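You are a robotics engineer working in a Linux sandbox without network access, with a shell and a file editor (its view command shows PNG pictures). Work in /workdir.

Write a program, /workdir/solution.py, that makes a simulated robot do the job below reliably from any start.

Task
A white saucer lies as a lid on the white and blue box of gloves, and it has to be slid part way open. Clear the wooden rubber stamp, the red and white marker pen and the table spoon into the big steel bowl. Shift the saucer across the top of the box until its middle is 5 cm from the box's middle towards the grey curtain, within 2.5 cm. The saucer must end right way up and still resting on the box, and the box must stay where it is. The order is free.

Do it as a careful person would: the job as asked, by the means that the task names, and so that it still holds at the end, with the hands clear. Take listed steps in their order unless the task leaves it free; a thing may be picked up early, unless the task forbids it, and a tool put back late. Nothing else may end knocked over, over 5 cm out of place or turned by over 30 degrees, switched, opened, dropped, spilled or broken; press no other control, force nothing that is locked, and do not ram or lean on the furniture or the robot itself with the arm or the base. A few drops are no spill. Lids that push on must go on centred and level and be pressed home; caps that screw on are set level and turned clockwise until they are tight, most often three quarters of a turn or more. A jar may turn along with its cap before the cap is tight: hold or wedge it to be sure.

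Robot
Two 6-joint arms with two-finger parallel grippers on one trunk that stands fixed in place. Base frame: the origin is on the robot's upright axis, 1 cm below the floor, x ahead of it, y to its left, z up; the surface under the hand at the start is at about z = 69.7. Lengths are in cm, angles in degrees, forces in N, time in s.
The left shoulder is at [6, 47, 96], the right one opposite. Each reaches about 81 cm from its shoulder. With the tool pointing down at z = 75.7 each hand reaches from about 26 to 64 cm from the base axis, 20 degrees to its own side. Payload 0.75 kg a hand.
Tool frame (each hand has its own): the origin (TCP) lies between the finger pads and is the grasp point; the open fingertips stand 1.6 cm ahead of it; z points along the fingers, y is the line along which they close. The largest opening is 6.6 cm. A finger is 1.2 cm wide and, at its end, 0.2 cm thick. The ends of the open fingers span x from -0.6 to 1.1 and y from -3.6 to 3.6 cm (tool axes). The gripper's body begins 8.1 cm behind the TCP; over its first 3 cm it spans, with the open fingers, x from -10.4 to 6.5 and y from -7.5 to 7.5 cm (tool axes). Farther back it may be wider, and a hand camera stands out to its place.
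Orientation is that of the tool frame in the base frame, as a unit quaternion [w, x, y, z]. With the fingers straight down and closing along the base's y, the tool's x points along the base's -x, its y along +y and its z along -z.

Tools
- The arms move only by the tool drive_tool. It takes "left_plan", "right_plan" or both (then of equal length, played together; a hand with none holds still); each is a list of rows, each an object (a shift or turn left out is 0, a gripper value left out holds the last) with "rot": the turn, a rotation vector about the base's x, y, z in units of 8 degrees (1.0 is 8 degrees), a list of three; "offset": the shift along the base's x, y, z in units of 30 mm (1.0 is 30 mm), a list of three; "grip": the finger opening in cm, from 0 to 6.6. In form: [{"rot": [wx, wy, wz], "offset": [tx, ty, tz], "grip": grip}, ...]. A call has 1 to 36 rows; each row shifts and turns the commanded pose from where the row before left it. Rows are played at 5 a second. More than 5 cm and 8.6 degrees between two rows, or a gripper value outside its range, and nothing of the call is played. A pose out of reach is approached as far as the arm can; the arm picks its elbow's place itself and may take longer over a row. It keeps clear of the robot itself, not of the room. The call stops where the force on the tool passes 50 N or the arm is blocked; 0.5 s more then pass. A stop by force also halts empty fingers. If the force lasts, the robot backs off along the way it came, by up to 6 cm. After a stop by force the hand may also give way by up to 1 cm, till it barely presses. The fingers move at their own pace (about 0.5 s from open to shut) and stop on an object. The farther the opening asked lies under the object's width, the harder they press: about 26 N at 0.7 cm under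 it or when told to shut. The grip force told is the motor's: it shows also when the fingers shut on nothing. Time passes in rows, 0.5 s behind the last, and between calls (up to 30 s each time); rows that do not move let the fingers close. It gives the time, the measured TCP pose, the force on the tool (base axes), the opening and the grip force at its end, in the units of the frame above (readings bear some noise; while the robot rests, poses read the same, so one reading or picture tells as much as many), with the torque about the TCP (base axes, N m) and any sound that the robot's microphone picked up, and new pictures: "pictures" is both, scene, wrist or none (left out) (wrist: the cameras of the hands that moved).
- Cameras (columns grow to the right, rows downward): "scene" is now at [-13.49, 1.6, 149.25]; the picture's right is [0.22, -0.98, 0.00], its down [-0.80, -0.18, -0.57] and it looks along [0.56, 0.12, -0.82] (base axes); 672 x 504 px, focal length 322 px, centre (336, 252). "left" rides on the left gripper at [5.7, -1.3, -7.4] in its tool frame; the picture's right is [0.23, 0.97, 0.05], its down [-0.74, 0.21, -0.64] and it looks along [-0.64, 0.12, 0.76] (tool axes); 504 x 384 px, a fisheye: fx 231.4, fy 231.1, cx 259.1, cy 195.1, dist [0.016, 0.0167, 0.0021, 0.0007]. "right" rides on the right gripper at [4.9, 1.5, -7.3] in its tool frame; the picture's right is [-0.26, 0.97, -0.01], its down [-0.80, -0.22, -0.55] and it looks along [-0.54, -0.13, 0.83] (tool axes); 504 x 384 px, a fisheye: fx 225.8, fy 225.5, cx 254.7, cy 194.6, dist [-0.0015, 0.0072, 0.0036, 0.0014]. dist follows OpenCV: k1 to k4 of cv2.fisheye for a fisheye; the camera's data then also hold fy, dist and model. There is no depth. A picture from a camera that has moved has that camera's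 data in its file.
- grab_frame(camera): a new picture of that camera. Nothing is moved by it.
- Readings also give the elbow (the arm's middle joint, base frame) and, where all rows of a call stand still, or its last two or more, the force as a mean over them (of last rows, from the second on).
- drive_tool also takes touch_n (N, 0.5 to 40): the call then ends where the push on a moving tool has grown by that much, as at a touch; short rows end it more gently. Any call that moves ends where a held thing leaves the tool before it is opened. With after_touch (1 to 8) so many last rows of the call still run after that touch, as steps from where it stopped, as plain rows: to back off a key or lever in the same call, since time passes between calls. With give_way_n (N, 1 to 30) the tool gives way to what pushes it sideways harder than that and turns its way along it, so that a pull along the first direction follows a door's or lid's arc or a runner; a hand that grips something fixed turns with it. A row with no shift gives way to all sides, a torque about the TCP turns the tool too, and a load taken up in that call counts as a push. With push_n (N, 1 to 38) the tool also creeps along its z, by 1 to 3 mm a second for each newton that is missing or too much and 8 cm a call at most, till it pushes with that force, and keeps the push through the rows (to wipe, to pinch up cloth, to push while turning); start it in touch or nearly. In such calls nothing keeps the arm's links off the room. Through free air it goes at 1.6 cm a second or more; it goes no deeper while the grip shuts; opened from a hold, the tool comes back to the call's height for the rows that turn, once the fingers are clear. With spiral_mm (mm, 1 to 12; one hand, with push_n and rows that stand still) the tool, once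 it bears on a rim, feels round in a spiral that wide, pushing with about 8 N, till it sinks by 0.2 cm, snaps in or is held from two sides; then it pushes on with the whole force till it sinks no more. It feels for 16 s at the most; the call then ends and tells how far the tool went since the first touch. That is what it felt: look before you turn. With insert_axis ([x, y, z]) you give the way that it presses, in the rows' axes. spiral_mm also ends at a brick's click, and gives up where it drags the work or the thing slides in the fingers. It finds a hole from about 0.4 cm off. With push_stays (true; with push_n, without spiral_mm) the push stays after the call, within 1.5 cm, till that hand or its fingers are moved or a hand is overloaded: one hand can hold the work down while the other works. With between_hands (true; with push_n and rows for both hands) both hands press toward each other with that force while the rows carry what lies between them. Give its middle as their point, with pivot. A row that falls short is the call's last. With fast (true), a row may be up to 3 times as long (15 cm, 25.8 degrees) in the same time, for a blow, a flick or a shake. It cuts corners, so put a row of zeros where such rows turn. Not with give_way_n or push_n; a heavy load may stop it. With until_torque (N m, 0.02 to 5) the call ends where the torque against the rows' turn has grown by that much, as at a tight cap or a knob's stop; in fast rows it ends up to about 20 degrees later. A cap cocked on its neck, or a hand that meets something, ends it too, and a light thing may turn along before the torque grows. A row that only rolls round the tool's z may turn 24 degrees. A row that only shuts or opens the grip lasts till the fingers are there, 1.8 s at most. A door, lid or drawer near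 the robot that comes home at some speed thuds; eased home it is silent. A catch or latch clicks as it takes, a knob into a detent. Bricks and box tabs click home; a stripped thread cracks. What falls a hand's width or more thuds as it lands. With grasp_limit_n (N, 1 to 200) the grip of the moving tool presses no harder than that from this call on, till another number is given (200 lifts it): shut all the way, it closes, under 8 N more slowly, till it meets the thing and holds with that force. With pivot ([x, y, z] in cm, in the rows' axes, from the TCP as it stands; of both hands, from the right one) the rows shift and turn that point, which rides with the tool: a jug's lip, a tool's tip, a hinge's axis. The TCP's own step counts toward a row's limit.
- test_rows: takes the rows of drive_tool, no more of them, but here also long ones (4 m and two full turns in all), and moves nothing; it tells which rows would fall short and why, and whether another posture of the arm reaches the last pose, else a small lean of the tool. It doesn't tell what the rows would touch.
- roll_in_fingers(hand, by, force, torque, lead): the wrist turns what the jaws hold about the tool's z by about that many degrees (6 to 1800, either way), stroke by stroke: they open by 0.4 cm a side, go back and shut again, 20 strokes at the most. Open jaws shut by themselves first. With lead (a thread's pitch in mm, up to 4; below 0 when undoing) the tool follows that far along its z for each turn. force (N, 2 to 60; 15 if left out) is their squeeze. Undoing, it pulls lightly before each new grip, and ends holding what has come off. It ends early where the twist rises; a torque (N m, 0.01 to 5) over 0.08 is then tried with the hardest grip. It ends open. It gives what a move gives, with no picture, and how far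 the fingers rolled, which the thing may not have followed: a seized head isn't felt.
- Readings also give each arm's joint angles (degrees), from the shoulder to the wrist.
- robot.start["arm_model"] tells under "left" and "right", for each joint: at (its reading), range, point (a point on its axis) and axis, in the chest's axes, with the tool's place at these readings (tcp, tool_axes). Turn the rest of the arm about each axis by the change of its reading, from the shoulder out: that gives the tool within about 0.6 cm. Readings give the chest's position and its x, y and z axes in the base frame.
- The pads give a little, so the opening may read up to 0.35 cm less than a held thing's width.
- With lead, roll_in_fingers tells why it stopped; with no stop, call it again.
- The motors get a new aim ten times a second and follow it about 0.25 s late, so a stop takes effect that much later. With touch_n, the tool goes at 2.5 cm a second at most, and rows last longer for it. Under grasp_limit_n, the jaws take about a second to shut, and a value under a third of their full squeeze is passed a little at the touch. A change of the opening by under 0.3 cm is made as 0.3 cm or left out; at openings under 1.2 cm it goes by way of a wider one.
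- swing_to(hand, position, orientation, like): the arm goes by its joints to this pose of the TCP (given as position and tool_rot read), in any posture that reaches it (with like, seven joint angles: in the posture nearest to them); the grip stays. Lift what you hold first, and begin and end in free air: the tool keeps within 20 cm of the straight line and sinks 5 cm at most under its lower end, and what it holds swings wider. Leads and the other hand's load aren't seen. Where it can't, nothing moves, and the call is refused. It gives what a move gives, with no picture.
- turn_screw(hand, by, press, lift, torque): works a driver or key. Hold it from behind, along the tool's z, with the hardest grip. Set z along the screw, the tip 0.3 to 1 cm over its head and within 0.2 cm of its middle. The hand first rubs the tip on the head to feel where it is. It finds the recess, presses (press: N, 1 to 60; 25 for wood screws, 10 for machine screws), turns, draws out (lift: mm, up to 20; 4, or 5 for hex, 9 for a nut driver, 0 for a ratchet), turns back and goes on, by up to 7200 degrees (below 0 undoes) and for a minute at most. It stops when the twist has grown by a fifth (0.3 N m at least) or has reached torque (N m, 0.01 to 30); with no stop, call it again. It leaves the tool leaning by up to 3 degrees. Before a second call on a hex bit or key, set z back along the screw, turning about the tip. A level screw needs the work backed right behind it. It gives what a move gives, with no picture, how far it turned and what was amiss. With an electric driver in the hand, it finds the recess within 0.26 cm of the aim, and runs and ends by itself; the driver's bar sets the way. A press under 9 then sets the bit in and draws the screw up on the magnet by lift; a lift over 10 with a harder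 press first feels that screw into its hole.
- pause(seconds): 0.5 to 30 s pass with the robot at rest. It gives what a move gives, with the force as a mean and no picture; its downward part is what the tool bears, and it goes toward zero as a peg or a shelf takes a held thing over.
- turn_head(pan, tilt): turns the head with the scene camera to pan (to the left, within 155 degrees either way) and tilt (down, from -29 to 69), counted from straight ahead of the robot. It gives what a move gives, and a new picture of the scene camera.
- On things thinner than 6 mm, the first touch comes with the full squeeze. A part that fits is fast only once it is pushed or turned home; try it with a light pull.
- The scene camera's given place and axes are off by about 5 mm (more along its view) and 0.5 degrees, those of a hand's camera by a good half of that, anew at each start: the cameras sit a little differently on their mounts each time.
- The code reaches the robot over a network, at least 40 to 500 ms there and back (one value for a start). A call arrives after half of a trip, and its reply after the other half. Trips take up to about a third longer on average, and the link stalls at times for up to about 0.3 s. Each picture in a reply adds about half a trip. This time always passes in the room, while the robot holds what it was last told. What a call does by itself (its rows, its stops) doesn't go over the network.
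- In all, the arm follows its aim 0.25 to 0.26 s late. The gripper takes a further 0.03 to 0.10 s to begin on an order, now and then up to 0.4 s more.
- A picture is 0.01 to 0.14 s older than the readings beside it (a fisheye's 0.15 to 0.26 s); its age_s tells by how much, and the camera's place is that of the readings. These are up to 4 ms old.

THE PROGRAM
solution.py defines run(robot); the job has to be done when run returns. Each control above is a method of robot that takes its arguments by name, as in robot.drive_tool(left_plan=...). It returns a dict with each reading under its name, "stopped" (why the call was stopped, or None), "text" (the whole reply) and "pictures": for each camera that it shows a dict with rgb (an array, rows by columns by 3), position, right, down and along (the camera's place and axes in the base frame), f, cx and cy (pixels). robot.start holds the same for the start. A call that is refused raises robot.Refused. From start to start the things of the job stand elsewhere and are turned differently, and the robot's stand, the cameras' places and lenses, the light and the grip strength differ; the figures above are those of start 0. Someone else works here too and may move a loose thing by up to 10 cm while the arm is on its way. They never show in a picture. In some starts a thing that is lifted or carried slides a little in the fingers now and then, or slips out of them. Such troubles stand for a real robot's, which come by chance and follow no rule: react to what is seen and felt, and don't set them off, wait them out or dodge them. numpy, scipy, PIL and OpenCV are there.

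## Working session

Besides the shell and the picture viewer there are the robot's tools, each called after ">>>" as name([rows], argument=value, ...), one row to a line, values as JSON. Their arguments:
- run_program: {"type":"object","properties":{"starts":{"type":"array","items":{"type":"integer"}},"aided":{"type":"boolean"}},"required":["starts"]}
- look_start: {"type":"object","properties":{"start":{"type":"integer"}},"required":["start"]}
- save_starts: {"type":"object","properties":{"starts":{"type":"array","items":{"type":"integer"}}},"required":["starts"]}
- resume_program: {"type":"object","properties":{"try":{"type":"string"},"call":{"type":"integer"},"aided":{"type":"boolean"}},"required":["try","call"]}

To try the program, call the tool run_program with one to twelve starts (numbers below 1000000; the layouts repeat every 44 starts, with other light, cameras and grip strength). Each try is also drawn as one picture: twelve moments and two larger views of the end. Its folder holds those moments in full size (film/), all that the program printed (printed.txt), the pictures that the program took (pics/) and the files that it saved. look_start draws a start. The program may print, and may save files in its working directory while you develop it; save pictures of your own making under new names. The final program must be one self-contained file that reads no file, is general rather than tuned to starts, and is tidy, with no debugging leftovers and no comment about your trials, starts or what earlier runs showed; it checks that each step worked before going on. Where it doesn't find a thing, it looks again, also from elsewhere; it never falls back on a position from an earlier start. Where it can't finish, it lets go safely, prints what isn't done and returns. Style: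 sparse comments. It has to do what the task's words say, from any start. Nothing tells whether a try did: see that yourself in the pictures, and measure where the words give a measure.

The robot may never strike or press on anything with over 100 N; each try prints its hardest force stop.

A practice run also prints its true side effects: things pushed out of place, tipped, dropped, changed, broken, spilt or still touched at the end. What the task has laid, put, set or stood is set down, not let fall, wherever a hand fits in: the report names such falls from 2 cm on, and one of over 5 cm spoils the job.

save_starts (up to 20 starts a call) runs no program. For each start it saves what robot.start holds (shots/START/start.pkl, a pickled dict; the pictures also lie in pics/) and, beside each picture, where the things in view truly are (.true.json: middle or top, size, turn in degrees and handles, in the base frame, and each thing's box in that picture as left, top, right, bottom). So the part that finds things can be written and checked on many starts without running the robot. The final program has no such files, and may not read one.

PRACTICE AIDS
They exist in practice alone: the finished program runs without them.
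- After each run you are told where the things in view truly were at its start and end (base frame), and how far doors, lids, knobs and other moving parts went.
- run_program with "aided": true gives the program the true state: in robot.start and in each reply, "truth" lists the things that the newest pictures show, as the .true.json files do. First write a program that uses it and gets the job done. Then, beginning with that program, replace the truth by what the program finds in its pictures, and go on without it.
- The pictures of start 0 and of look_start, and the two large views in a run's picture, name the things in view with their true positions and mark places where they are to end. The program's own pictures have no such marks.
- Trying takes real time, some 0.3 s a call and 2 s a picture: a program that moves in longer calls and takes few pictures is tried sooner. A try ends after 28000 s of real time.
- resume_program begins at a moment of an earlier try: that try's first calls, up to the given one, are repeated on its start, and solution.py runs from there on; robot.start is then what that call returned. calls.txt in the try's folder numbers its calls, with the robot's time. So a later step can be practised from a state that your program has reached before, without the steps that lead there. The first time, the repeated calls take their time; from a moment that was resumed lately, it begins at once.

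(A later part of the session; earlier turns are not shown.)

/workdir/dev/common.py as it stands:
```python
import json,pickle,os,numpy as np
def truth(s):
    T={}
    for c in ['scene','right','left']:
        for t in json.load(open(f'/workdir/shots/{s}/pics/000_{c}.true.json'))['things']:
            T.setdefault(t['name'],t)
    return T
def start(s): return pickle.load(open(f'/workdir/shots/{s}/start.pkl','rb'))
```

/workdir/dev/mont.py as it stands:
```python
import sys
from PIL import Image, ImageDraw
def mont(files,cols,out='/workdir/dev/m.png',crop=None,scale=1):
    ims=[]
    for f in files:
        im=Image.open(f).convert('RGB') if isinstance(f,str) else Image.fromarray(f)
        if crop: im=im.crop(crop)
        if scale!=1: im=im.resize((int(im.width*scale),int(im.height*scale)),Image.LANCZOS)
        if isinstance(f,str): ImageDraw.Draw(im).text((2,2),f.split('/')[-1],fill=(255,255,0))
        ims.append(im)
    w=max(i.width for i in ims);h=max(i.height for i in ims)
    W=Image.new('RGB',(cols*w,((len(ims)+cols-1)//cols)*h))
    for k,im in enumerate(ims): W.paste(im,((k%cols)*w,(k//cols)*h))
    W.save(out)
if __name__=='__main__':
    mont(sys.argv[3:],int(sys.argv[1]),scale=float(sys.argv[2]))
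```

View /workdir/dev/m.png

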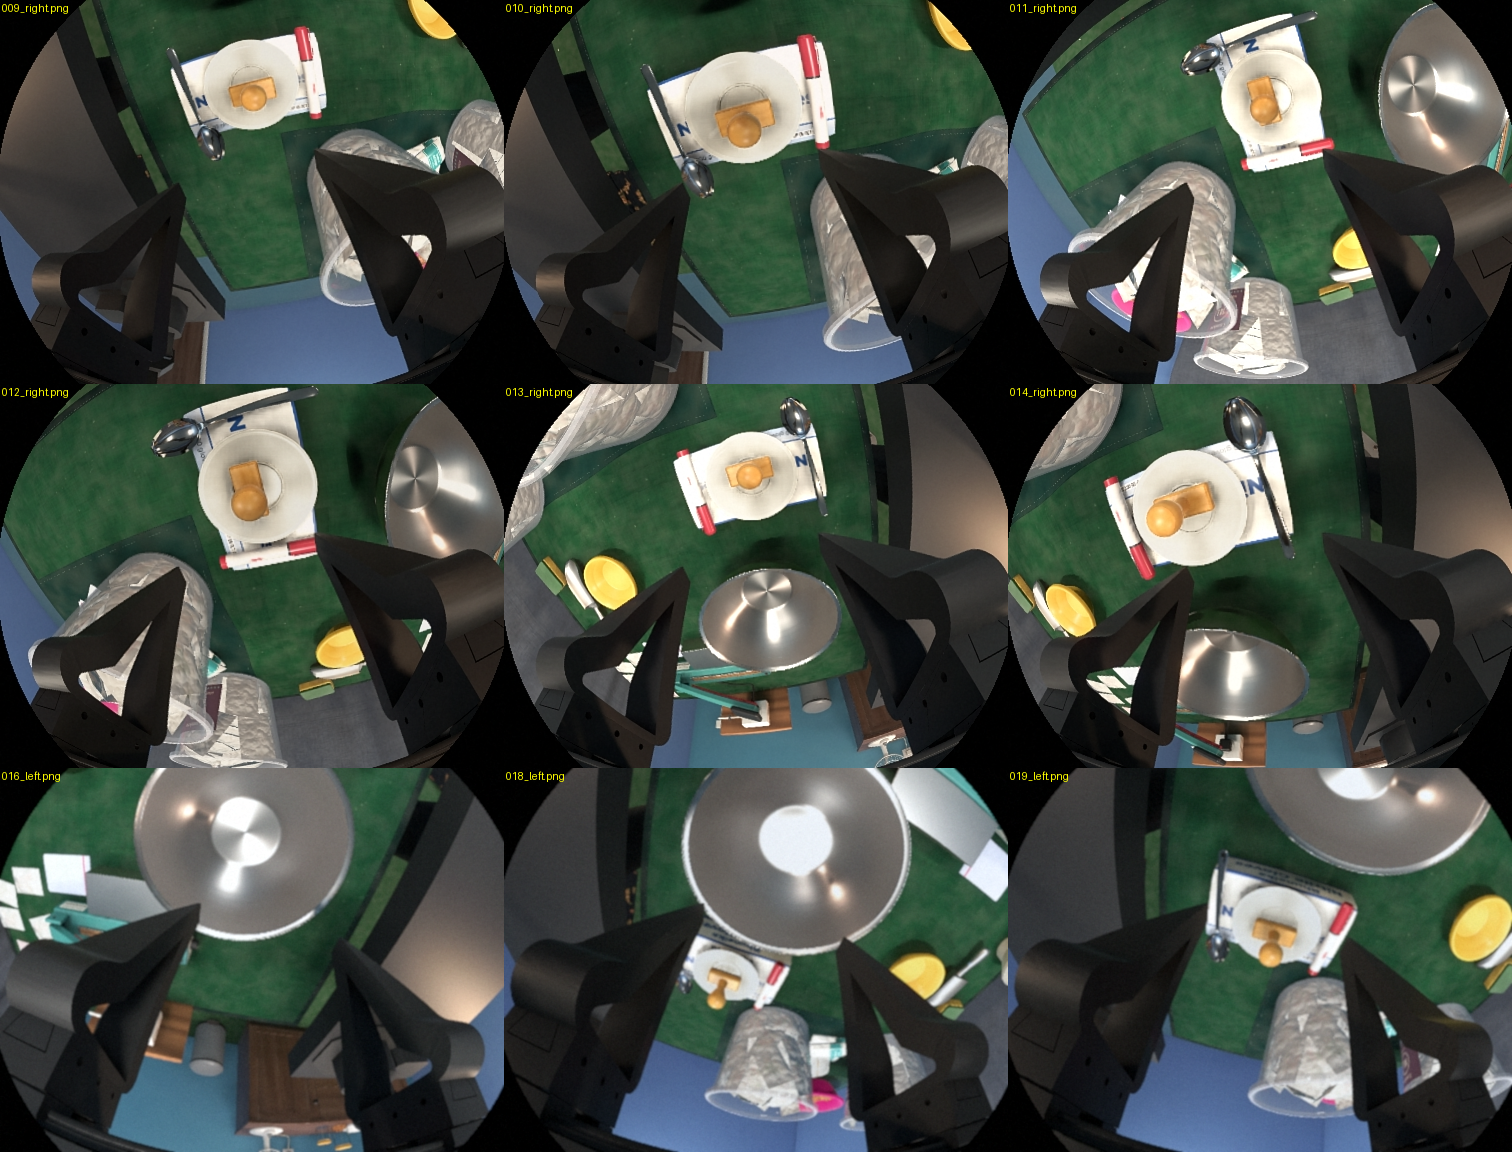

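View /workdir/dev/m2.png

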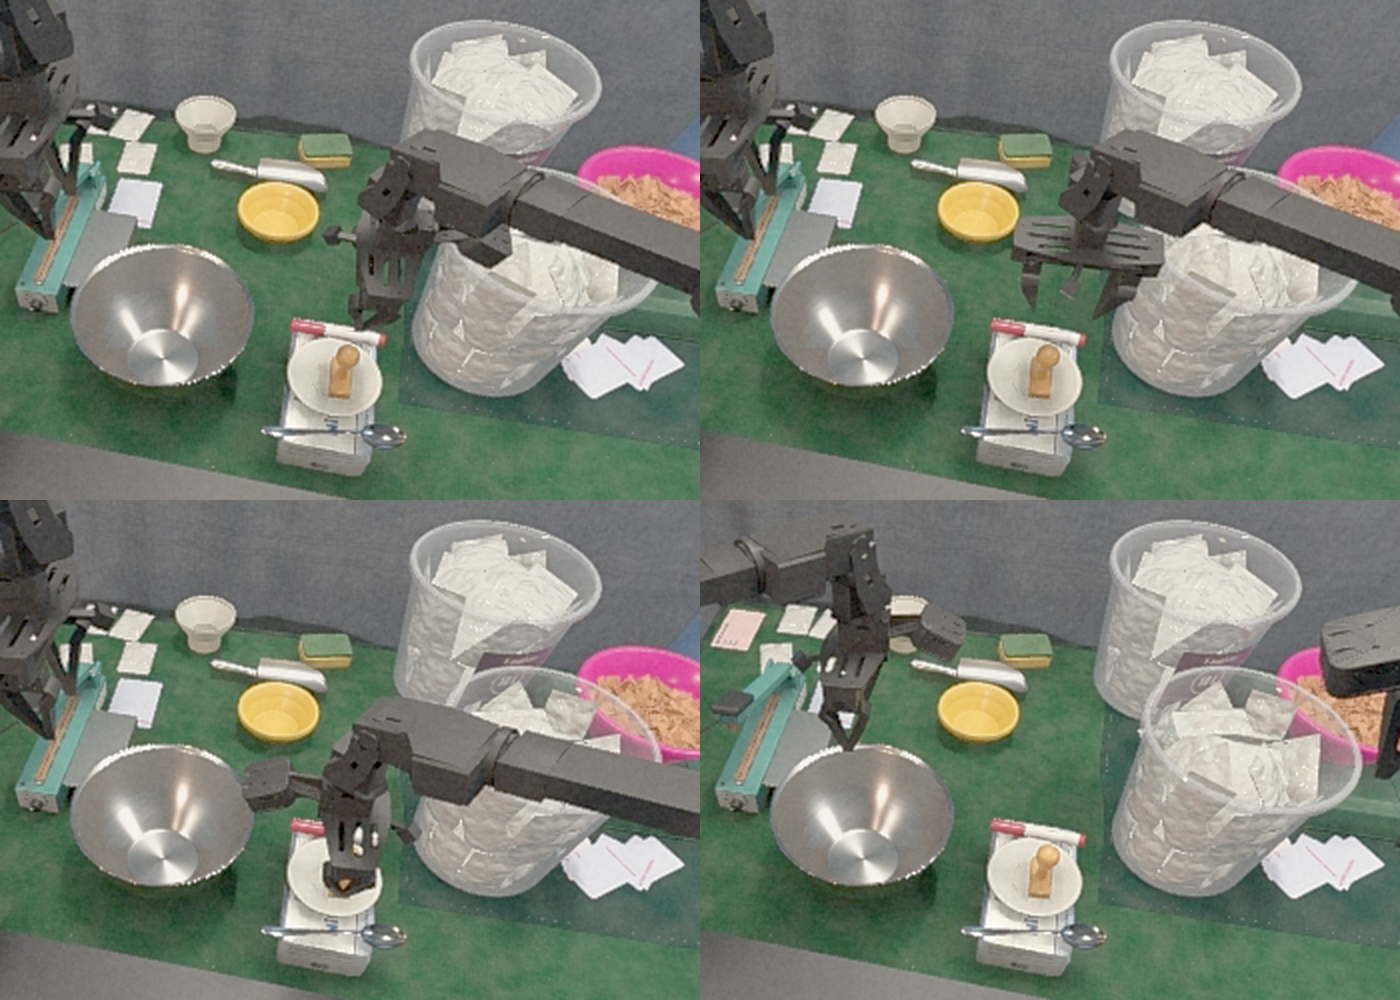

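```bash
cd /workdir/dev; cat >> common.py <<'E'
from scipy.spatial.transform import Rotation as Rot
def camR(p): return np.array([p['right'],p['down'],p['along']]).T
def project(p,X,pos=None,R=None):
    pos=p['position'] if pos is None else pos; R=camR(p) if R is None else R
    c=(np.asarray(X)-pos)@R
    if 'dist' in p:
        r=np.hypot(c[...,0],c[...,1])+1e-9; th=np.arctan2(r,c[...,2]); k=p['dist']
        s=th*(1+k[0]*th**2+k[1]*th**4+k[2]*th**6+k[3]*th**8)/r
        return np.stack([p['cx']+p['f']*s*c[...,0],p['cy']+p['fy']*s*c[...,1]],-1)
    return np.stack([p['cx']+p['f']*c[...,0]/c[...,2],p['cy']+p['f']*c[...,1]/c[...,2]],-1)
def ray(p,uv):
    uv=np.asarray(uv,float);x=(uv[...,0]-p['cx'])/p['f'];y=(uv[...,1]-p['cy'])/p.get('fy',p['f'])
    if 'dist' in p:
        rd=np.hypot(x,y)+1e-9;th=rd.copy();k=p['dist']
        for _ in range(10): th=rd/(1+k[0]*th**2+k[1]*th**4+k[2]*th**6+k[3]*th**8)
        d=np.stack([np.sin(th)*x/rd,np.sin(th)*y/rd,np.cos(th)],-1)
    else: d=np.stack([x,y,np.ones_like(x)],-1)
    return d@camR(p).T
def onplane(p,uv,z):
    d=ray(p,uv);return p['position']+d*((z-p['position'][2])/d[...,2:3])
def toolpose(r,h):
    q=r[h+'_tool_rot'];return np.array(r[h+'_position']),Rot.from_quat([q[1],q[2],q[3],q[0]])
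def pts(t):
    c=np.array(t['centre']);s=np.array(t['size']);Rz=Rot.from_euler('z',t['yaw'],degrees=True)
    a=np.linspace(0,2*np.pi,90)
    circ=lambda r,z:np.c_[c[0]+r*np.cos(a),c[1]+r*np.sin(a),np.full(90,z)]
    z0,z1=t['foot_top_z']
    if t['name'].startswith('box'): return c+Rot.apply(Rz,np.array([[i,j,k] for i in(-.5,.5) for j in(-.5,.5) for k in(-.5,.5)])*s)
    if t['name']=='saucer': return circ(s[1]/2,z1-.1)
    if t['name'].startswith('steel'): return np.r_[circ(s[1]/2,z1-.1),circ(4.3,z0)]
    if t['name'].startswith('marker'): return np.concatenate([c+Rz.apply(np.c_[np.full(90,e*s[0]/2),.75*np.cos(a),.75*np.sin(a)]) for e in(-1,1)])
E
python3 - <<'E'
from common import *
from scipy.optimize import least_squares
np.set_printoptions(precision=1,suppress=True,linewidth=200)
for s in range(20):
    st=start(s);out=[]
    for h in ['left','right']:
        p=st['pictures'][h];tcp,Rt=toolpose(st,h)
        T=[t for t in json.load(open(f'../shots/{s}/pics/000_{h}.true.json'))['things'] if 'box' in t and 'centre' in t and pts(t) is not None]
        def res(x):
            E=Rot.from_rotvec(x[3:],degrees=True);r=[]
            for t in T:
                uv=project(p,pts(t),tcp+x[:3]+E.apply(p['position']-tcp),E.as_matrix()@camR(p))
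                b=np.r_[uv.min(0),uv.max(0)];tb=np.array(t['box'])
                ok=(tb>1)&(tb<np.array([502,382,502,382]))
                r+=list((b-tb)[ok])
            return np.r_[r,x[:3]*.5]
        if len(T)<4: out+=['   -'];continue
        o=least_squares(res,np.zeros(6),loss='soft_l1')
        out+=[h,o.x[:3],o.x[3:],round(np.std(o.fun),1)]
    print(s,*out)
E
```

```text
0 left [ 1.6 -3.5 -0. ] [4.5 6.8 5.5] 5.0 right [2.7 3.2 0.8] [-5.8  2.8 -1. ] 6.1
1 left [-1.9  0.1 -2.1] [  5.2 -10.7   2.4] 14.1 right [ 1.6 -4.1 -4.3] [ 6.3 -5.8 11.4] 11.5
2    -    -
3    - right [ 4.1 10.2  2.6] [-12.7   4.2  -7.8] 3.0
4 left [-1.   1.5 -1.5] [-5.  -2.2  0.6] 16.6 right [-5.8  5.7 -3.1] [  8.3  -8.9 -18.3] 12.7
5    -    -
6    -    -
7    - right [15.1  7.3  7.2] [-10.9  30.9  -7.6] 9.8
8    -    -
9    -    -
10 left [ 0.4 -0.1 -1. ] [-1.5 -0.8 -1.4] 10.3 right [ 1.  -1.3 -1. ] [-1.2 -4.6  1.1] 12.4
11 left [-1.8  1.  -0.5] [-7.5 -0.6 -1.2] 8.6 right [ 1.   1.4 -1.7] [-3.3 -4.1  2.4] 10.2
12    -    -
13    -    -
14    -    -
15 left [0.7 0.9 1.2] [-1.  -1.7 -1.9] 15.9 right [0.2 8.4 4.2] [ -0.1   5.1 -15.4] 5.9
16 left [-0.8  0.6 -2. ] [ 2.1 -3.9  4.7] 9.9 right [2.7 8.4 2.4] [-9.5  5.2 -7.3] 8.4
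17    -    -
18 left [ 2.6 -4.3 -2.3] [10.9  3.1  0.3] 7.2 right [2.6 2.6 2.2] [-1.8  7.2 -6.3] 4.4
19    -    -
```

```bash
cd /workdir/dev; python3 - <<'E'
from common import *
from scipy.optimize import least_squares
np.set_printoptions(precision=1,suppress=True,linewidth=200)
def corners(t):
    return np.array(t['centre'])+Rot.from_euler('z',t['yaw'],degrees=True).apply(np.array([[i,j,k] for i in(-.5,.5) for j in(-.5,.5) for k in(-.5,.5)])*t['size'])
for s in [0]:
  st=start(s)
  for h in ['scene','left','right']:
    p=st['pictures'][h]
    for t in json.load(open(f'../shots/{s}/pics/000_{h}.true.json'))['things']:
        if 'box' in t and 'centre' in t and pts(t) is not None:
            a=project(p,pts(t));b=project(p,corners(t))
            print(h,t['name'],t['box'],np.r_[a.min(0),a.max(0)],np.r_[b.min(0),b.max(0)])
import cv2
from mont import mont
L=pickle.load(open('../runs/002_start0/log.pkl','rb'));T=truth(0)
ims=[]
for h,r in L:
    if h in r['pictures']:
        p=r['pictures'][h];im=p['rgb'].copy()
        for t in T.values():
            if 'centre' in t and pts(t) is not None:
                for u in project(p,pts(t)): cv2.circle(im,tuple(np.round(u).astype(int)),2 if 'box' in t['name'] else 0,(0,255,255),-1)
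        for y in(-3.3,3.3): cv2.circle(im,tuple(np.round(project(p,toolpose(r,h)[0]+toolpose(r,h)[1].apply([0,y,1.6]))).astype(int)),2,(255,0,255),-1)
        ims.append(im[:260])
mont([ims[i] for i in (1,2,3,4,5,6,8,10,11)],3)
E
```

```text
scene marker pen [395, 229, 442, 243] [395.5 230.8 442.6 243.2] [395.2 229.  442.7 245. ]
scene saucer [394, 239, 441, 278] [394.6 240.4 440.7 278.5] [391.5 236.9 441.2 285.7]
scene box of nitrile gloves [388, 230, 438, 308] [387.8 229.8 438.7 310. ] [387.8 229.8 438.7 310. ]
scene steel mixing bowl [285, 192, 377, 269] [286.4 193.3 376.3 263.1] [269.9 184.1 387.4 298.3]
left marker pen [96, 114, 172, 151] [ 96.9 121.8 169.8 140.9] [ 95.9 119.1 170.1 144. ]
left saucer [91, 36, 178, 132] [ 93.1  39.6 165.7 121.5] [ 91.   37.8 173.8 127.1]
left box of nitrile gloves [87, 0, 200, 153] [100.1  10.  189.9 145. ] [100.1  10.  189.9 145. ]
left steel mixing bowl [194, 61, 382, 228] [197.   47.1 383.1 215.2] [180.5  10.1 417.3 231.9]
right marker pen [287, 141, 351, 165] [285.8 146.9 348.3 168. ] [285.2 144.8 348.8 170.4]
right saucer [280, 81, 349, 149] [279.   87.7 342.9 150.6] [270.9  80.9 346.2 157.4]
right box of nitrile gloves [271, 53, 344, 166] [265.   59.9 343.7 170.8] [265.   59.9 343.7 170.8]
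right steel mixing bowl [362, 38, 482, 177] [380.9  61.7 468.4 176.3] [352.1  52.2 476.1 180.7]
```

View /workdir/dev/m.png

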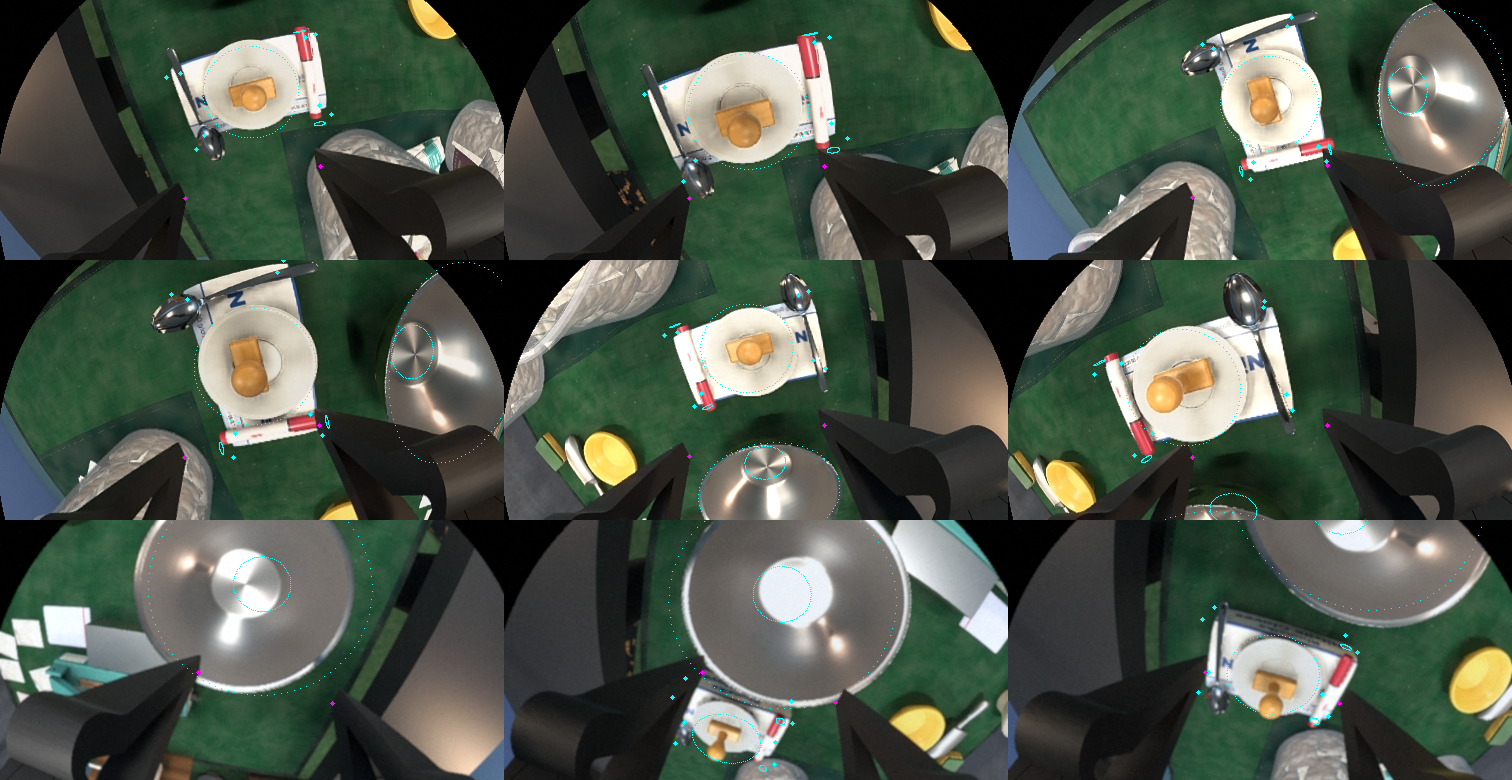

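```bash
cd /workdir/dev; cat >> common.py <<'E'
import cv2
def ortho(p,z,x0,x1,y0,y1,res):
    xs=np.arange(x1,x0,-res);ys=np.arange(y1,y0,-res)
    X,Y=np.meshgrid(xs,ys,indexing='ij')
    uv=project(p,np.stack([X,Y,np.full_like(X,z)],-1)).astype(np.float32)
    return cv2.remap(p['rgb'],uv[...,0],uv[...,1],cv2.INTER_LINEAR)
def grid(im,x0,x1,y0,y1,res,step=10):
    im=im.copy()
    for x in range(int(np.ceil(x0/step))*step,int(x1),step):
        r=int((x1-x)/res);im[r,::3]=(255,255,0);cv2.putText(im,str(x),(0,r-1),0,.35,(255,255,0))
    for y in range(int(np.ceil(y0/step))*step,int(y1),step):
        c=min(int((y1-y)/res),im.shape[1]-1);im[::3,c]=(255,255,0);cv2.putText(im,str(y),(c+1,10),0,.35,(255,255,0))
    return im
E
python3 - <<'E'
from common import *
from mont import mont
L=pickle.load(open('../runs/002_start0/log.pkl','rb'))
P=[r['pictures']['right'] for h,r in L if 'right' in r['pictures']]
sc=L[-1][1]['pictures']['scene']
for z in (75,80,85,88): print(z,'plate edge scene',onplane(sc,[336,300],z),'wrist',onplane(P[2],[100,130],z),onplane(P[6],[389,100],z))
ims=[]
for s in [0,1,3,5,12,13,17,18]:
    T=truth(s);z=T['box of nitrile gloves']['foot_top_z'][0]
    a=(5,80,-50,45,.2)
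    ims.append(grid((255*(ortho(start(s)['pictures']['scene'],z,*a)/255)**.7).astype(np.uint8),*a))
for i,z in((2,69.7),(6,69.7),(8,69.7),(8,93)): ims.append(grid(ortho(P[i],z,*a),*a))
mont(ims,4)
E
```

```text
75 plate edge scene [2.19173584e+01 3.64284336e-02 7.50000000e+01] wrist [12.13626719 -6.7723851  75.        ] [14.59459757 -2.83680835 75.        ]
80 plate edge scene [1.95355565e+01 3.46461006e-02 8.00000000e+01] wrist [16.40295482 -6.50843543 80.        ] [17.95709414 -4.39514294 80.        ]
85 plate edge scene [1.71537546e+01 3.28637676e-02 8.50000000e+01] wrist [20.66964244 -6.24448576 85.        ] [21.31959071 -5.95347754 85.        ]
88 plate edge scene [1.57246735e+01 3.17943678e-02 8.80000000e+01] wrist [23.22965502 -6.08611596 88.        ] [23.33708866 -6.8884783  88.        ]
```

View /workdir/dev/m.png

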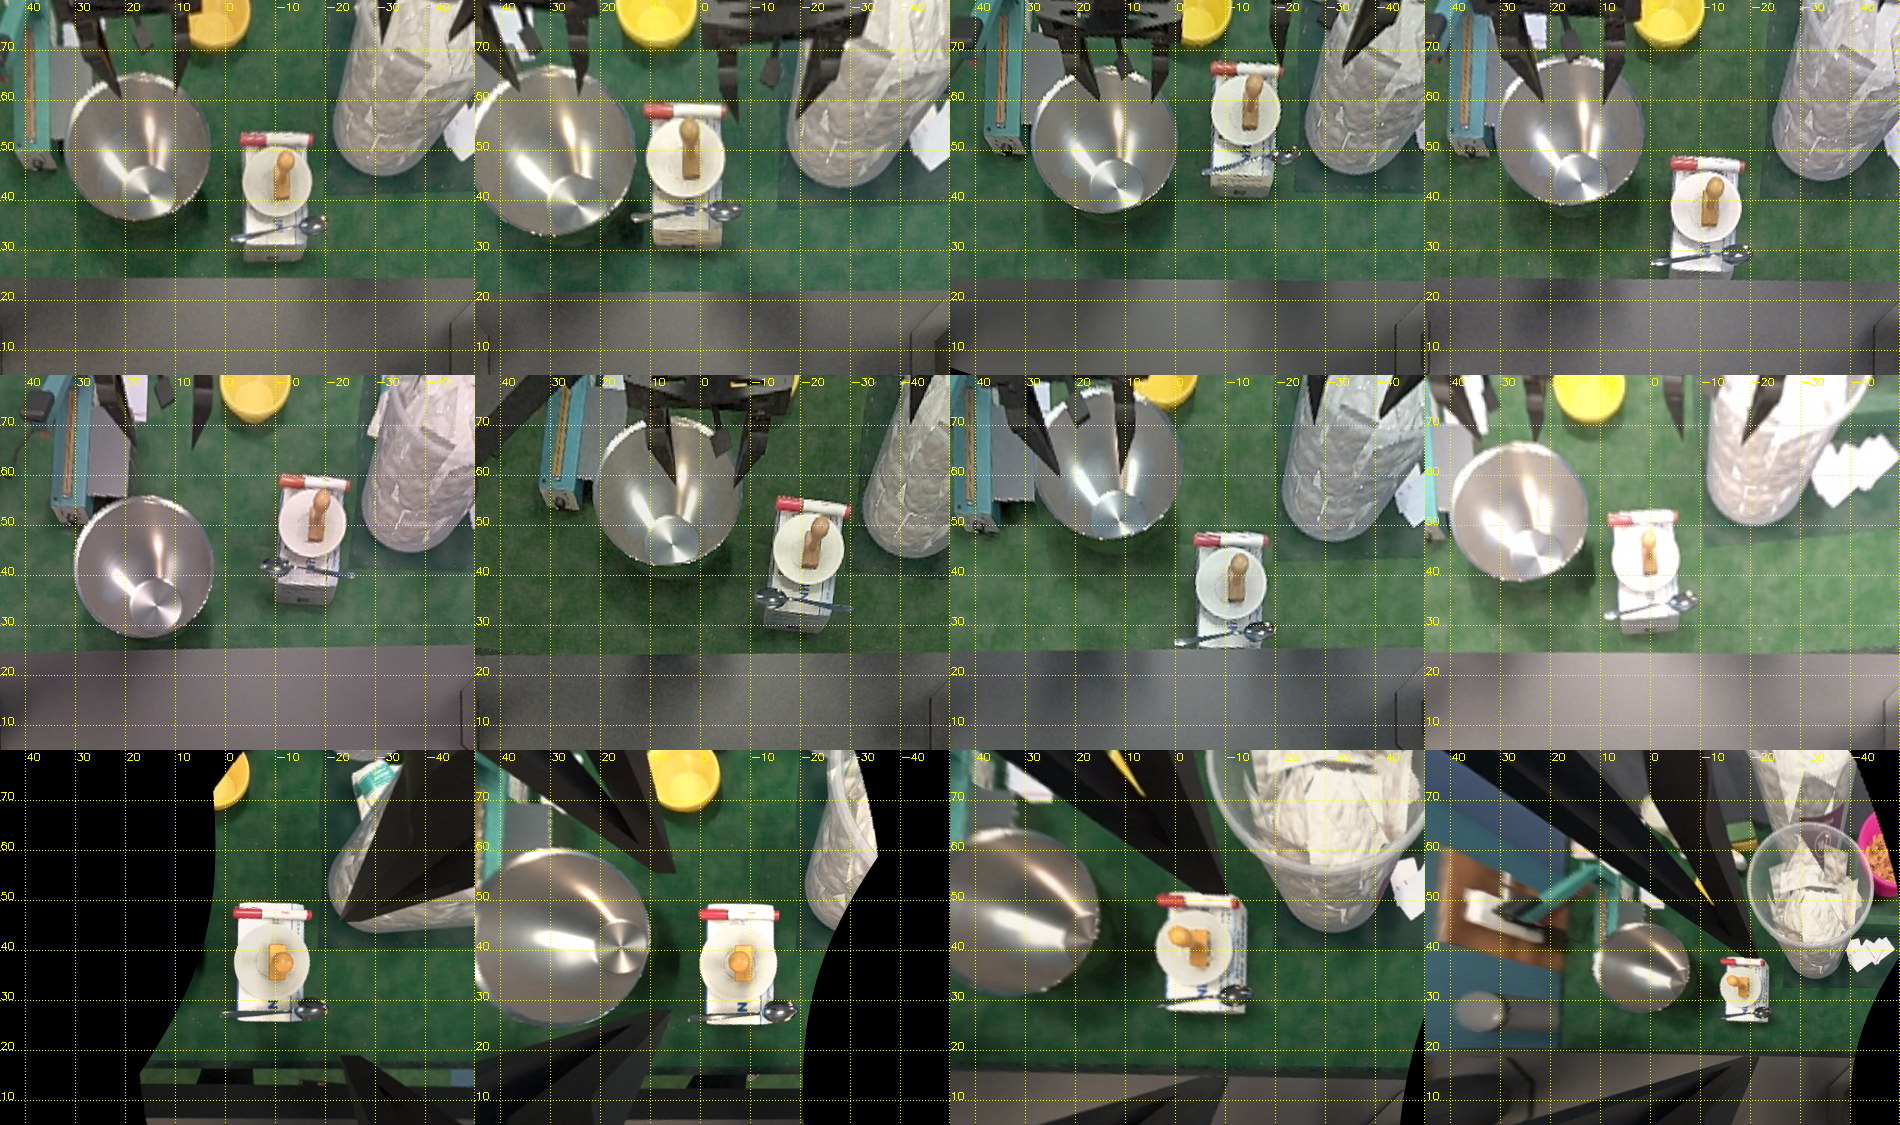

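```bash
cd /workdir; cat > solution.py <<'E'
import numpy as np, pickle, os
from scipy.spatial.transform import Rotation as Rot
np.set_printoptions(precision=2,suppress=True,linewidth=200)
LOG=[]
def pose(r,h):
    q=r[h+'_tool_rot']
    return np.array(r[h+'_position']),Rot.from_quat([q[1],q[2],q[3],q[0]])
DOWN=Rot.from_matrix([[-1,0,0],[0,1,0],[0,0,-1]])
def run(robot):
    st={'r':robot.start}
    cmd={h:pose(robot.start,h) for h in('left','right')}
    T={t['name']:t for t in robot.start['truth']}
    zt=T['box of nitrile gloves']['foot_top_z'][0]
    def move(h,p,R=None,pics=None,n=None,grip=None,tag='',**k):
        p0,R0=cmd[h]; R=R0 if R is None else R
        d=np.array(p)-p0; w=(R*R0.inv()).as_rotvec(degrees=True)
        n=n or int(max(1,np.ceil(np.linalg.norm(d)/3),np.ceil(np.linalg.norm(w)/7)))
        rows=[{'offset':list(d/n/3),'rot':list(w/n/8)} for _ in range(n)]
        if grip is not None: rows[0]['grip']=grip
        if pics: k['pictures']=pics
        r=robot.drive_tool(**{h+'_plan':rows},**k)
        st['r']=r; cmd[h]=(np.array(p,float),R)
        p1,R1=pose(r,h)
        print(tag,'cmd',np.round(p,2),'err',p1-p,np.round((R1*R.inv()).as_rotvec(degrees=True),1),'tip',round(p1[2]-1.6-zt,2),r['stopped'],r[h+'_contact_force'],r[h+'_opening'],r[h+'_finger_force'])
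        LOG.append((h,r))
        return r
    def rel(h,d,**k): return move(h,cmd[h][0]+d,**k)
    Z=lambda a:Rot.from_euler('z',a,degrees=True)
    move('left',[25,35,110],DOWN)
    h='right'
    move(h,[29,-10,100],Z(90)*DOWN)
    move(h,[29,-10,zt+8],pics='wrist')
    for ax in range(3):
        for sg in (1,-1):
            for i in range(4): rel(h,np.eye(3)[ax]*.3*sg,tag='xyz'[ax],pics='wrist' if i==3 else None)
    move(h,[29,-10,zt+3],grip=3,pics='wrist')
    for i in range(11): rel(h,np.array([0,0,-.3]),tag='step',pics='wrist' if i in(4,7,10) else None)
    move(h,[29,-10,zt+8])
    for tn in (2,5):
        move(h,[29,-10,zt+4])
        r=rel(h,np.array([0,0,-5.]),n=25,touch_n=tn,tag='touch')
        cmd[h]=pose(r,h)
        rel(h,np.zeros(3),tag='still')
        for i in range(3): rel(h,np.array([0,0,.5]),tag='up')
        move(h,[29,-10,zt+8])
    rel(h,np.zeros(3),grip=0,pics='wrist')
    rel(h,np.zeros(3),grip=1.5,pics='wrist')
    pickle.dump(LOG,open('log.pkl','wb'))
E
```

```text
(no output)
```

>>> run_program(starts=[3], aided=true)

```text
start 3: the program ran to its end; ended at 74 s after 56 calls; force stops 0; side effects: none; picture: runs/003_start3/film.png
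truly, at the start (base frame, cm): rubber stamp middle [51.3, -13.7, 80.0], turned -1.0 degrees; mixing bowl top [42.7, 11.9, 69.5], turned -20.0 degrees; marker pen middle [59.6, -13.1, 76.4], turned 89.0 degrees; spoon middle [42.7, -14.0, 76.3], turned -80.0 degrees; saucer middle [51.3, -12.9, 76.4], turned -1.0 degrees; box of nitrile gloves middle [51.3, -12.9, 72.3], turned -1.0 degrees; steel mixing bowl middle [42.7, 11.9, 75.2], turned -20.0 degrees; mixed cracker bag middle [47.6, -30.7, 87.4], turned -111.0 degrees; mixed cracker bag middle [51.8, -31.0, 88.0], turned -173.0 degrees; mixed cracker bag middle [54.4, -26.7, 85.3], turned -168.0 degrees; mixed cracker bag middle [46.8, -31.4, 81.9], turned -124.0 degrees; mixed cracker bag middle [45.6, -37.2, 85.2], turned -78.0 degrees; mixed cracker bag middle [51.4, -36.5, 87.5], turned -96.0 degrees; mixed cracker bag middle [48.5, -33.7, 82.7], turned -80.0 degrees; mixed cracker bag middle [51.4, -39.7, 88.3], turned 151.0 degrees; mixed cracker bag middle [52.1, -36.1, 85.6], turned 151.0 degrees
truly, at the end (base frame, cm): rubber stamp middle [51.3, -13.7, 80.0], turned -1.0 degrees; mixing bowl top [42.7, 11.9, 69.5], turned -20.0 degrees; marker pen middle [59.6, -13.1, 76.4], turned 89.0 degrees; spoon middle [42.7, -14.0, 76.3], turned -80.0 degrees; saucer middle [51.3, -12.9, 76.4], turned -1.0 degrees; box of nitrile gloves middle [51.3, -12.9, 72.3], turned -1.0 degrees; steel mixing bowl middle [42.7, 11.9, 75.2], turned -20.0 degrees; mixed cracker bag middle [49.2, -29.3, 74.0], turned -137.0 degrees; mixed cracker bag middle [46.8, -31.4, 81.9], turned -124.0 degrees; mixed cracker bag middle [52.3, -27.4, 79.5], turned -143.0 degrees; mixed cracker bag middle [47.6, -30.7, 87.4],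 turned -111.0 degrees; mixed cracker bag middle [46.5, -34.6, 74.0], turned -98.0 degrees; mixed cracker bag middle [54.4, -26.7, 85.3], turned -168.0 degrees; mixed cracker bag middle [48.5, -33.7, 82.7], turned -80.0 degrees; mixed cracker bag middle [51.8, -32.0, 76.0], turned 110.0 degrees; mixed cracker bag middle [55.7, -27.3, 72.5], turned -93.0 degrees
7] 3.04 1.4
step cmd [ 29.  -10.   69.4] err [-0.32 -0.57  1.29] [-0.2  1.4  0.2] tip -0.01 None [-10.3, -18.0, 25.6] 3.08 3.0
step cmd [ 29.  -10.   69.1] err [-0.31 -0.57  1.61] [-0.2  1.4  0.2] tip 0.01 None [-13.6, -22.4, 31.3] 3.11 2.8
step cmd [ 29.  -10.   68.8] err [-0.29 -0.57  1.91] [-0.2  1.4  0.2] tip 0.01 None [-13.8, -25.3, 36.6] 3.12 4.0
 cmd [ 29.  -10.   77.1] err [-0.54 -0.69 -1.08] [-1.1  2.1  0.1] tip 5.32 None [7.5, 11.7, -9.0] 3.0 0.1
 cmd [ 29.  -10.   73.1] err [-0.22 -0.31  0.75] [0.2 1.2 0. ] tip 3.15 None [0.6, 2.0, 6.4] 3.0 0.0
touch cmd [ 29.  -10.   68.1] err [-0.24 -0.35  5.48] [0.2 1.2 0. ] tip 2.88 stopped in row 2 (right hand): the force on the tool changed by as much as was asked; the commanded pose now lies on the row's line, as far along as the tool got [4.4, 6.9, -1.7] 3.0 0.1
still cmd [ 28.76 -10.35  73.58] err [0. 0. 0.] [0. 0. 0.] tip 2.88 None [5.4, 6.6, -0.6] 3.0 0.0
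up cmd [ 28.76 -10.35  74.08] err [-0.02 -0.04 -0.5 ] [-0.2  0.   0. ] tip 2.88 None [5.7, 8.1, -7.1] 3.0 0.0
up cmd [ 28.76 -10.35  74.58] err [-0.2  -0.28 -0.97] [-0.9  0.4  0. ] tip 2.91 None [5.4, 8.4, -10.3] 3.0 0.1
up cmd [ 28.76 -10.35  75.08] err [-0.2  -0.29 -0.96] [-0.8  0.5  0. ] tip 3.42 None [5.0, 8.1, -9.2] 3.0 0.1
 cmd [ 29.  -10.   77.1] err [-0.41 -0.53 -1.19] [-1.3  0.8  0.1] tip 5.21 None [-1.0, -1.2, -9.4] 3.0 0.1
 cmd [ 29.  -10.   73.1] err [-0.02 -0.03  0.77] [ 0.2 -0.2 -0. ] tip 3.17 None [-5.0, -7.8, 5.9] 3.0 0.1
touch cmd [ 29.  -10.   68.1] err [-0.02 -0.06  2.63] [ 0.2 -0.3  0.2] tip 0.03 stopped in row 18 (right hand): the force on the tool changed by as much as was asked; the commanded pose now lies on the row's line, as far along as the tool got [-1.8, -2.8, -0.2] 3.0 0.0
still cmd [ 28.98 -10.06  70.73] err [-0.03 -0.05  0.  ] [-0.1  0.1  0. ] tip 0.03 None [-4.0, -7.3, 1.2] 3.0 0.1
up cmd [ 28.98 -10.06  71.23] err [-0.12 -0.18 -0.5 ] [-0.4  0.2  0. ] tip 0.03 None [1.1, 1.3, -5.1] 3.0 0.0
up cmd [ 28.98 -10.06  71.73] err [-0.23 -0.35 -1.  ] [-1.1  0.7 -0.1] tip 0.03 None [2.3, 3.3, -9.2] 3.0 0.1
up cmd [ 28.98 -10.06  72.23] err [-0.24 -0.38 -1.19] [-1.1  0.8 -0.1] tip 0.34 None [5.2, 8.1, -10.7] 3.0 0.1
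 cmd [ 29.  -10.   77.1] err [-0.17 -0.15 -1.27] [-1.1  0.9  0. ] tip 5.13 None [4.9, 6.6, -9.2] 3.0 0.1
 cmd [ 29.  -10.   77.1] err [-0.22 -0.21 -1.23] [-1.2  1.1  0. ] tip 5.17 None [2.2, 5.0, -10.1] 0.0 25.4
 cmd [ 29.  -10.   77.1] err [-0.22 -0.21 -1.23] [-1.2  1.1  0. ] tip 5.17 None [3.2, 5.2, -8.4] 1.5 0.1
```

```bash
cd /workdir; head -42 runs/003*/printed.txt | cut -c1-200
```

```text
 cmd [ 25  35 110] err [ 0.39 -0.28  0.7 ] [-0.3  0.1 -0.1] tip 40.0 None [10.9, -7.8, 8.3] 6.59 0.1
 cmd [ 29 -10 100] err [-0.06 -0.31  0.61] [ 0.2  0.9 -0.5] tip 29.91 None [0.2, 0.2, 5.8] 6.59 0.1
 cmd [ 29.  -10.   77.1] err [-0.08 -0.3   0.69] [ 0.2  0.9 -0.2] tip 7.09 None [0.6, 0.7, 5.6] 6.59 0.0
x cmd [ 29.3 -10.   77.1] err [-0.35 -0.38  0.44] [0.2 1.  0. ] tip 6.84 None [-6.8, -7.4, 5.4] 6.59 0.1
x cmd [ 29.6 -10.   77.1] err [-0.43 -0.5   0.36] [0.1 1.1 0. ] tip 6.76 None [-7.4, -10.7, 3.7] 6.59 0.0
x cmd [ 29.9 -10.   77.1] err [-0.44 -0.37  0.4 ] [0.2 1.  0. ] tip 6.8 None [-8.0, -11.7, 3.2] 6.59 0.0
x cmd [ 30.2 -10.   77.1] err [-0.46 -0.45  0.41] [0.2 1.  0. ] tip 6.81 None [-8.3, -11.8, 3.3] 6.59 0.1
x cmd [ 29.9 -10.   77.1] err [-0.19 -0.43  0.41] [0.2 1.  0. ] tip 6.81 None [-1.5, -3.5, 3.3] 6.59 0.0
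x cmd [ 29.6 -10.   77.1] err [-0.13 -0.4   0.36] [0.1 1.1 0.2] tip 6.76 None [3.3, 3.4, 3.3] 6.59 0.1
x cmd [ 29.3 -10.   77.1] err [-0.07 -0.38  0.28] [-0.   1.1  0.2] tip 6.68 None [2.6, 3.7, 3.2] 6.59 0.0
x cmd [ 29.  -10.   77.1] err [-0.19 -0.51  0.08] [-0.3  1.3  0.2] tip 6.48 None [4.9, 6.0, 0.7] 6.59 0.0
y cmd [29.  -9.7 77.1] err [-0.31 -0.74  0.06] [-0.3  1.3  0.2] tip 6.46 None [-5.2, -8.6, 1.0] 6.59 0.1
y cmd [29.  -9.4 77.1] err [-0.26 -0.58  0.31] [0.1 1.1 0.2] tip 6.71 None [-5.4, -11.7, 2.0] 6.59 0.0
y cmd [29.  -9.1 77.1] err [-0.23 -0.55  0.41] [0.2 1.  0.2] tip 6.81 None [-7.9, -13.7, 2.6] 6.59 0.0
y cmd [29.  -8.8 77.1] err [-0.21 -0.55  0.41] [0.2 1.  0.2] tip 6.81 None [-6.9, -12.7, 3.2] 6.59 0.1
y cmd [29.  -9.1 77.1] err [-0.29 -0.23  0.39] [0.2 1.  0.2] tip 6.79 None [0.6, 2.8, 2.3] 6.59 0.0
y cmd [29.  -9.4 77.1] err [-0.38 -0.33  0.13] [-0.2  1.2  0. ] tip 6.53 None [2.4, 5.0, 1.8] 6.59 0.0
y cmd [29.  -9.7 77.1] err [-0.4  -0.41 -0.1 ] [-0.5  1.5  0. ] tip 6.3 None [4.4, 7.0, 0.4] 6.59 0.0
y cmd [ 29.  -10.   77.1] err [-0.5  -0.47 -0.37] [-0.8  1.6  0. ] tip 6.03 None [5.2, 8.7, -2.6] 6.59 0.1
z cmd [ 29.  -10.   77.4] err [-0.46 -0.59 -0.74] [-0.8  1.6  0. ] tip 5.96 None [4.9, 10.5, -6.5] 6.59 0.0
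z cmd [ 29.  -10.   77.7] err [-0.52 -0.7  -1.04] [-1.1  1.8  0. ] tip 5.96 None [6.2, 10.6, -8.7] 6.59 0.0
z cmd [ 29. -10.  78.] err [-0.57 -0.75 -1.13] [-1.3  1.9  0. ] tip 6.17 None [6.0, 10.2, -9.9] 6.59 0.0
z cmd [ 29.  -10.   78.3] err [-0.56 -0.77 -1.14] [-1.3  1.9  0. ] tip 6.46 None [5.3, 9.1, -9.1] 6.59 0.1
z cmd [ 29. -10.  78.] err [-0.54 -0.79 -0.83] [-1.3  1.9  0. ] tip 6.47 None [5.4, 9.3, -6.6] 6.59 0.0
z cmd [ 29.  -10.   77.7] err [-0.46 -0.7  -0.52] [-1.1  1.7  0. ] tip 6.48 None [4.0, 6.5, -3.1] 6.59 0.1
z cmd [ 29.  -10.   77.4] err [-0.4  -0.59 -0.22] [-0.7  1.5  0. ] tip 6.48 None [3.5, 6.1, -0.5] 6.59 0.0
z cmd [ 29.  -10.   77.1] err [-0.33 -0.46  0.06] [-0.3  1.3  0. ] tip 6.46 None [1.3, 2.2, 2.5] 6.59 0.1
 cmd [ 29.  -10.   72.1] err [-0.36 -0.48  0.66] [-0.2  1.3  0. ] tip 2.06 None [-2.5, -3.9, 6.3] 3.0 0.0
step cmd [ 29.  -10.   71.8] err [-0.38 -0.53  0.54] [-0.2  1.4  0. ] tip 1.64 None [-4.3, -7.4, 5.9] 3.0 0.2
step cmd [ 29.  -10.   71.5] err [-0.38 -0.57  0.51] [-0.2  1.3  0. ] tip 1.31 None [-4.8, -6.6, 7.3] 3.0 0.1
step cmd [ 29.  -10.   71.2] err [-0.41 -0.61  0.51] [-0.2  1.4  0. ] tip 1.01 None [-4.5, -7.1, 6.9] 3.0 0.1
step cmd [ 29.  -10.   70.9] err [-0.43 -0.65  0.43] [-0.2  1.4  0. ] tip 0.63 None [-5.4, -8.9, 6.9] 3.0 0.1
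step cmd [ 29.  -10.   70.6] err [-0.45 -0.66  0.46] [-0.2  1.5  0. ] tip 0.36 None [-6.9, -9.0, 6.7] 3.0 0.0
step cmd [ 29.  -10.   70.3] err [-0.38 -0.55  0.52] [-0.2  1.4  0. ] tip 0.12 None [-5.5, -8.9, 7.2] 3.0 0.2
step cmd [ 29. -10.  70.] err [-0.37 -0.58  0.69] [-0.3  1.5  0. ] tip -0.01 None [-6.3, -11.4, 12.2] 3.01 0.5
step cmd [ 29.  -10.   69.7] err [-0.35 -0.58  0.99] [-0.2  1.4  0.2] tip -0.01 None [-8.2, -14.9, 18.7] 3.04 1.4
step cmd [ 29.  -10.   69.4] err [-0.32 -0.57  1.29] [-0.2  1.4  0.2] tip -0.01 None [-10.3, -18.0, 25.6] 3.08 3.0
step cmd [ 29.  -10.   69.1] err [-0.31 -0.57  1.61] [-0.2  1.4  0.2] tip 0.01 None [-13.6, -22.4, 31.3] 3.11 2.8
step cmd [ 29.  -10.   68.8] err [-0.29 -0.57  1.91] [-0.2  1.4  0.2] tip 0.01 None [-13.8, -25.3, 36.6] 3.12 4.0
 cmd [ 29.  -10.   77.1] err [-0.54 -0.69 -1.08] [-1.1  2.1  0.1] tip 5.32 None [7.5, 11.7, -9.0] 3.0 0.1
 cmd [ 29.  -10.   73.1] err [-0.22 -0.31  0.75] [0.2 1.2 0. ] tip 3.15 None [0.6, 2.0, 6.4] 3.0 0.0
touch cmd [ 29.  -10.   68.1] err [-0.24 -0.35  5.48] [0.2 1.2 0. ] tip 2.88 stopped in row 2 (right hand): the force on the tool changed by as much as was asked; the commanded pose now lies on the ro
```

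```bash
cd /workdir/dev; python3 - <<'E'
from common import *
from mont import mont
L=pickle.load(open('../runs/003_start3/log.pkl','rb'));T=truth(3)
Rr=[r for h,r in L if 'right' in r['pictures']]
ims=[]
for i in (0,8,11,12):
    r=Rr[i];p=r['pictures']['right'];im=(255*(p['rgb']/255)**.6).astype(np.uint8)
    im=cv2.resize(im,None,fx=1.5,fy=1.5)
    tcp,R=toolpose(r,'right');o=r['right_opening']/2
    for y in(-o,o):
        for z in (1.6,0,-2,-4):
            for x in(-2,-1,0,1,2):
                u=project(p,tcp+R.apply([x,y,z]));cv2.circle(im,tuple(np.round(u*1.5).astype(int)),2 if x==0 else 1,(255,0,255) if y>0 else (0,255,255),-1)
    ims.append(im)
mont(ims,2)
E
```

```text
(no output)
```

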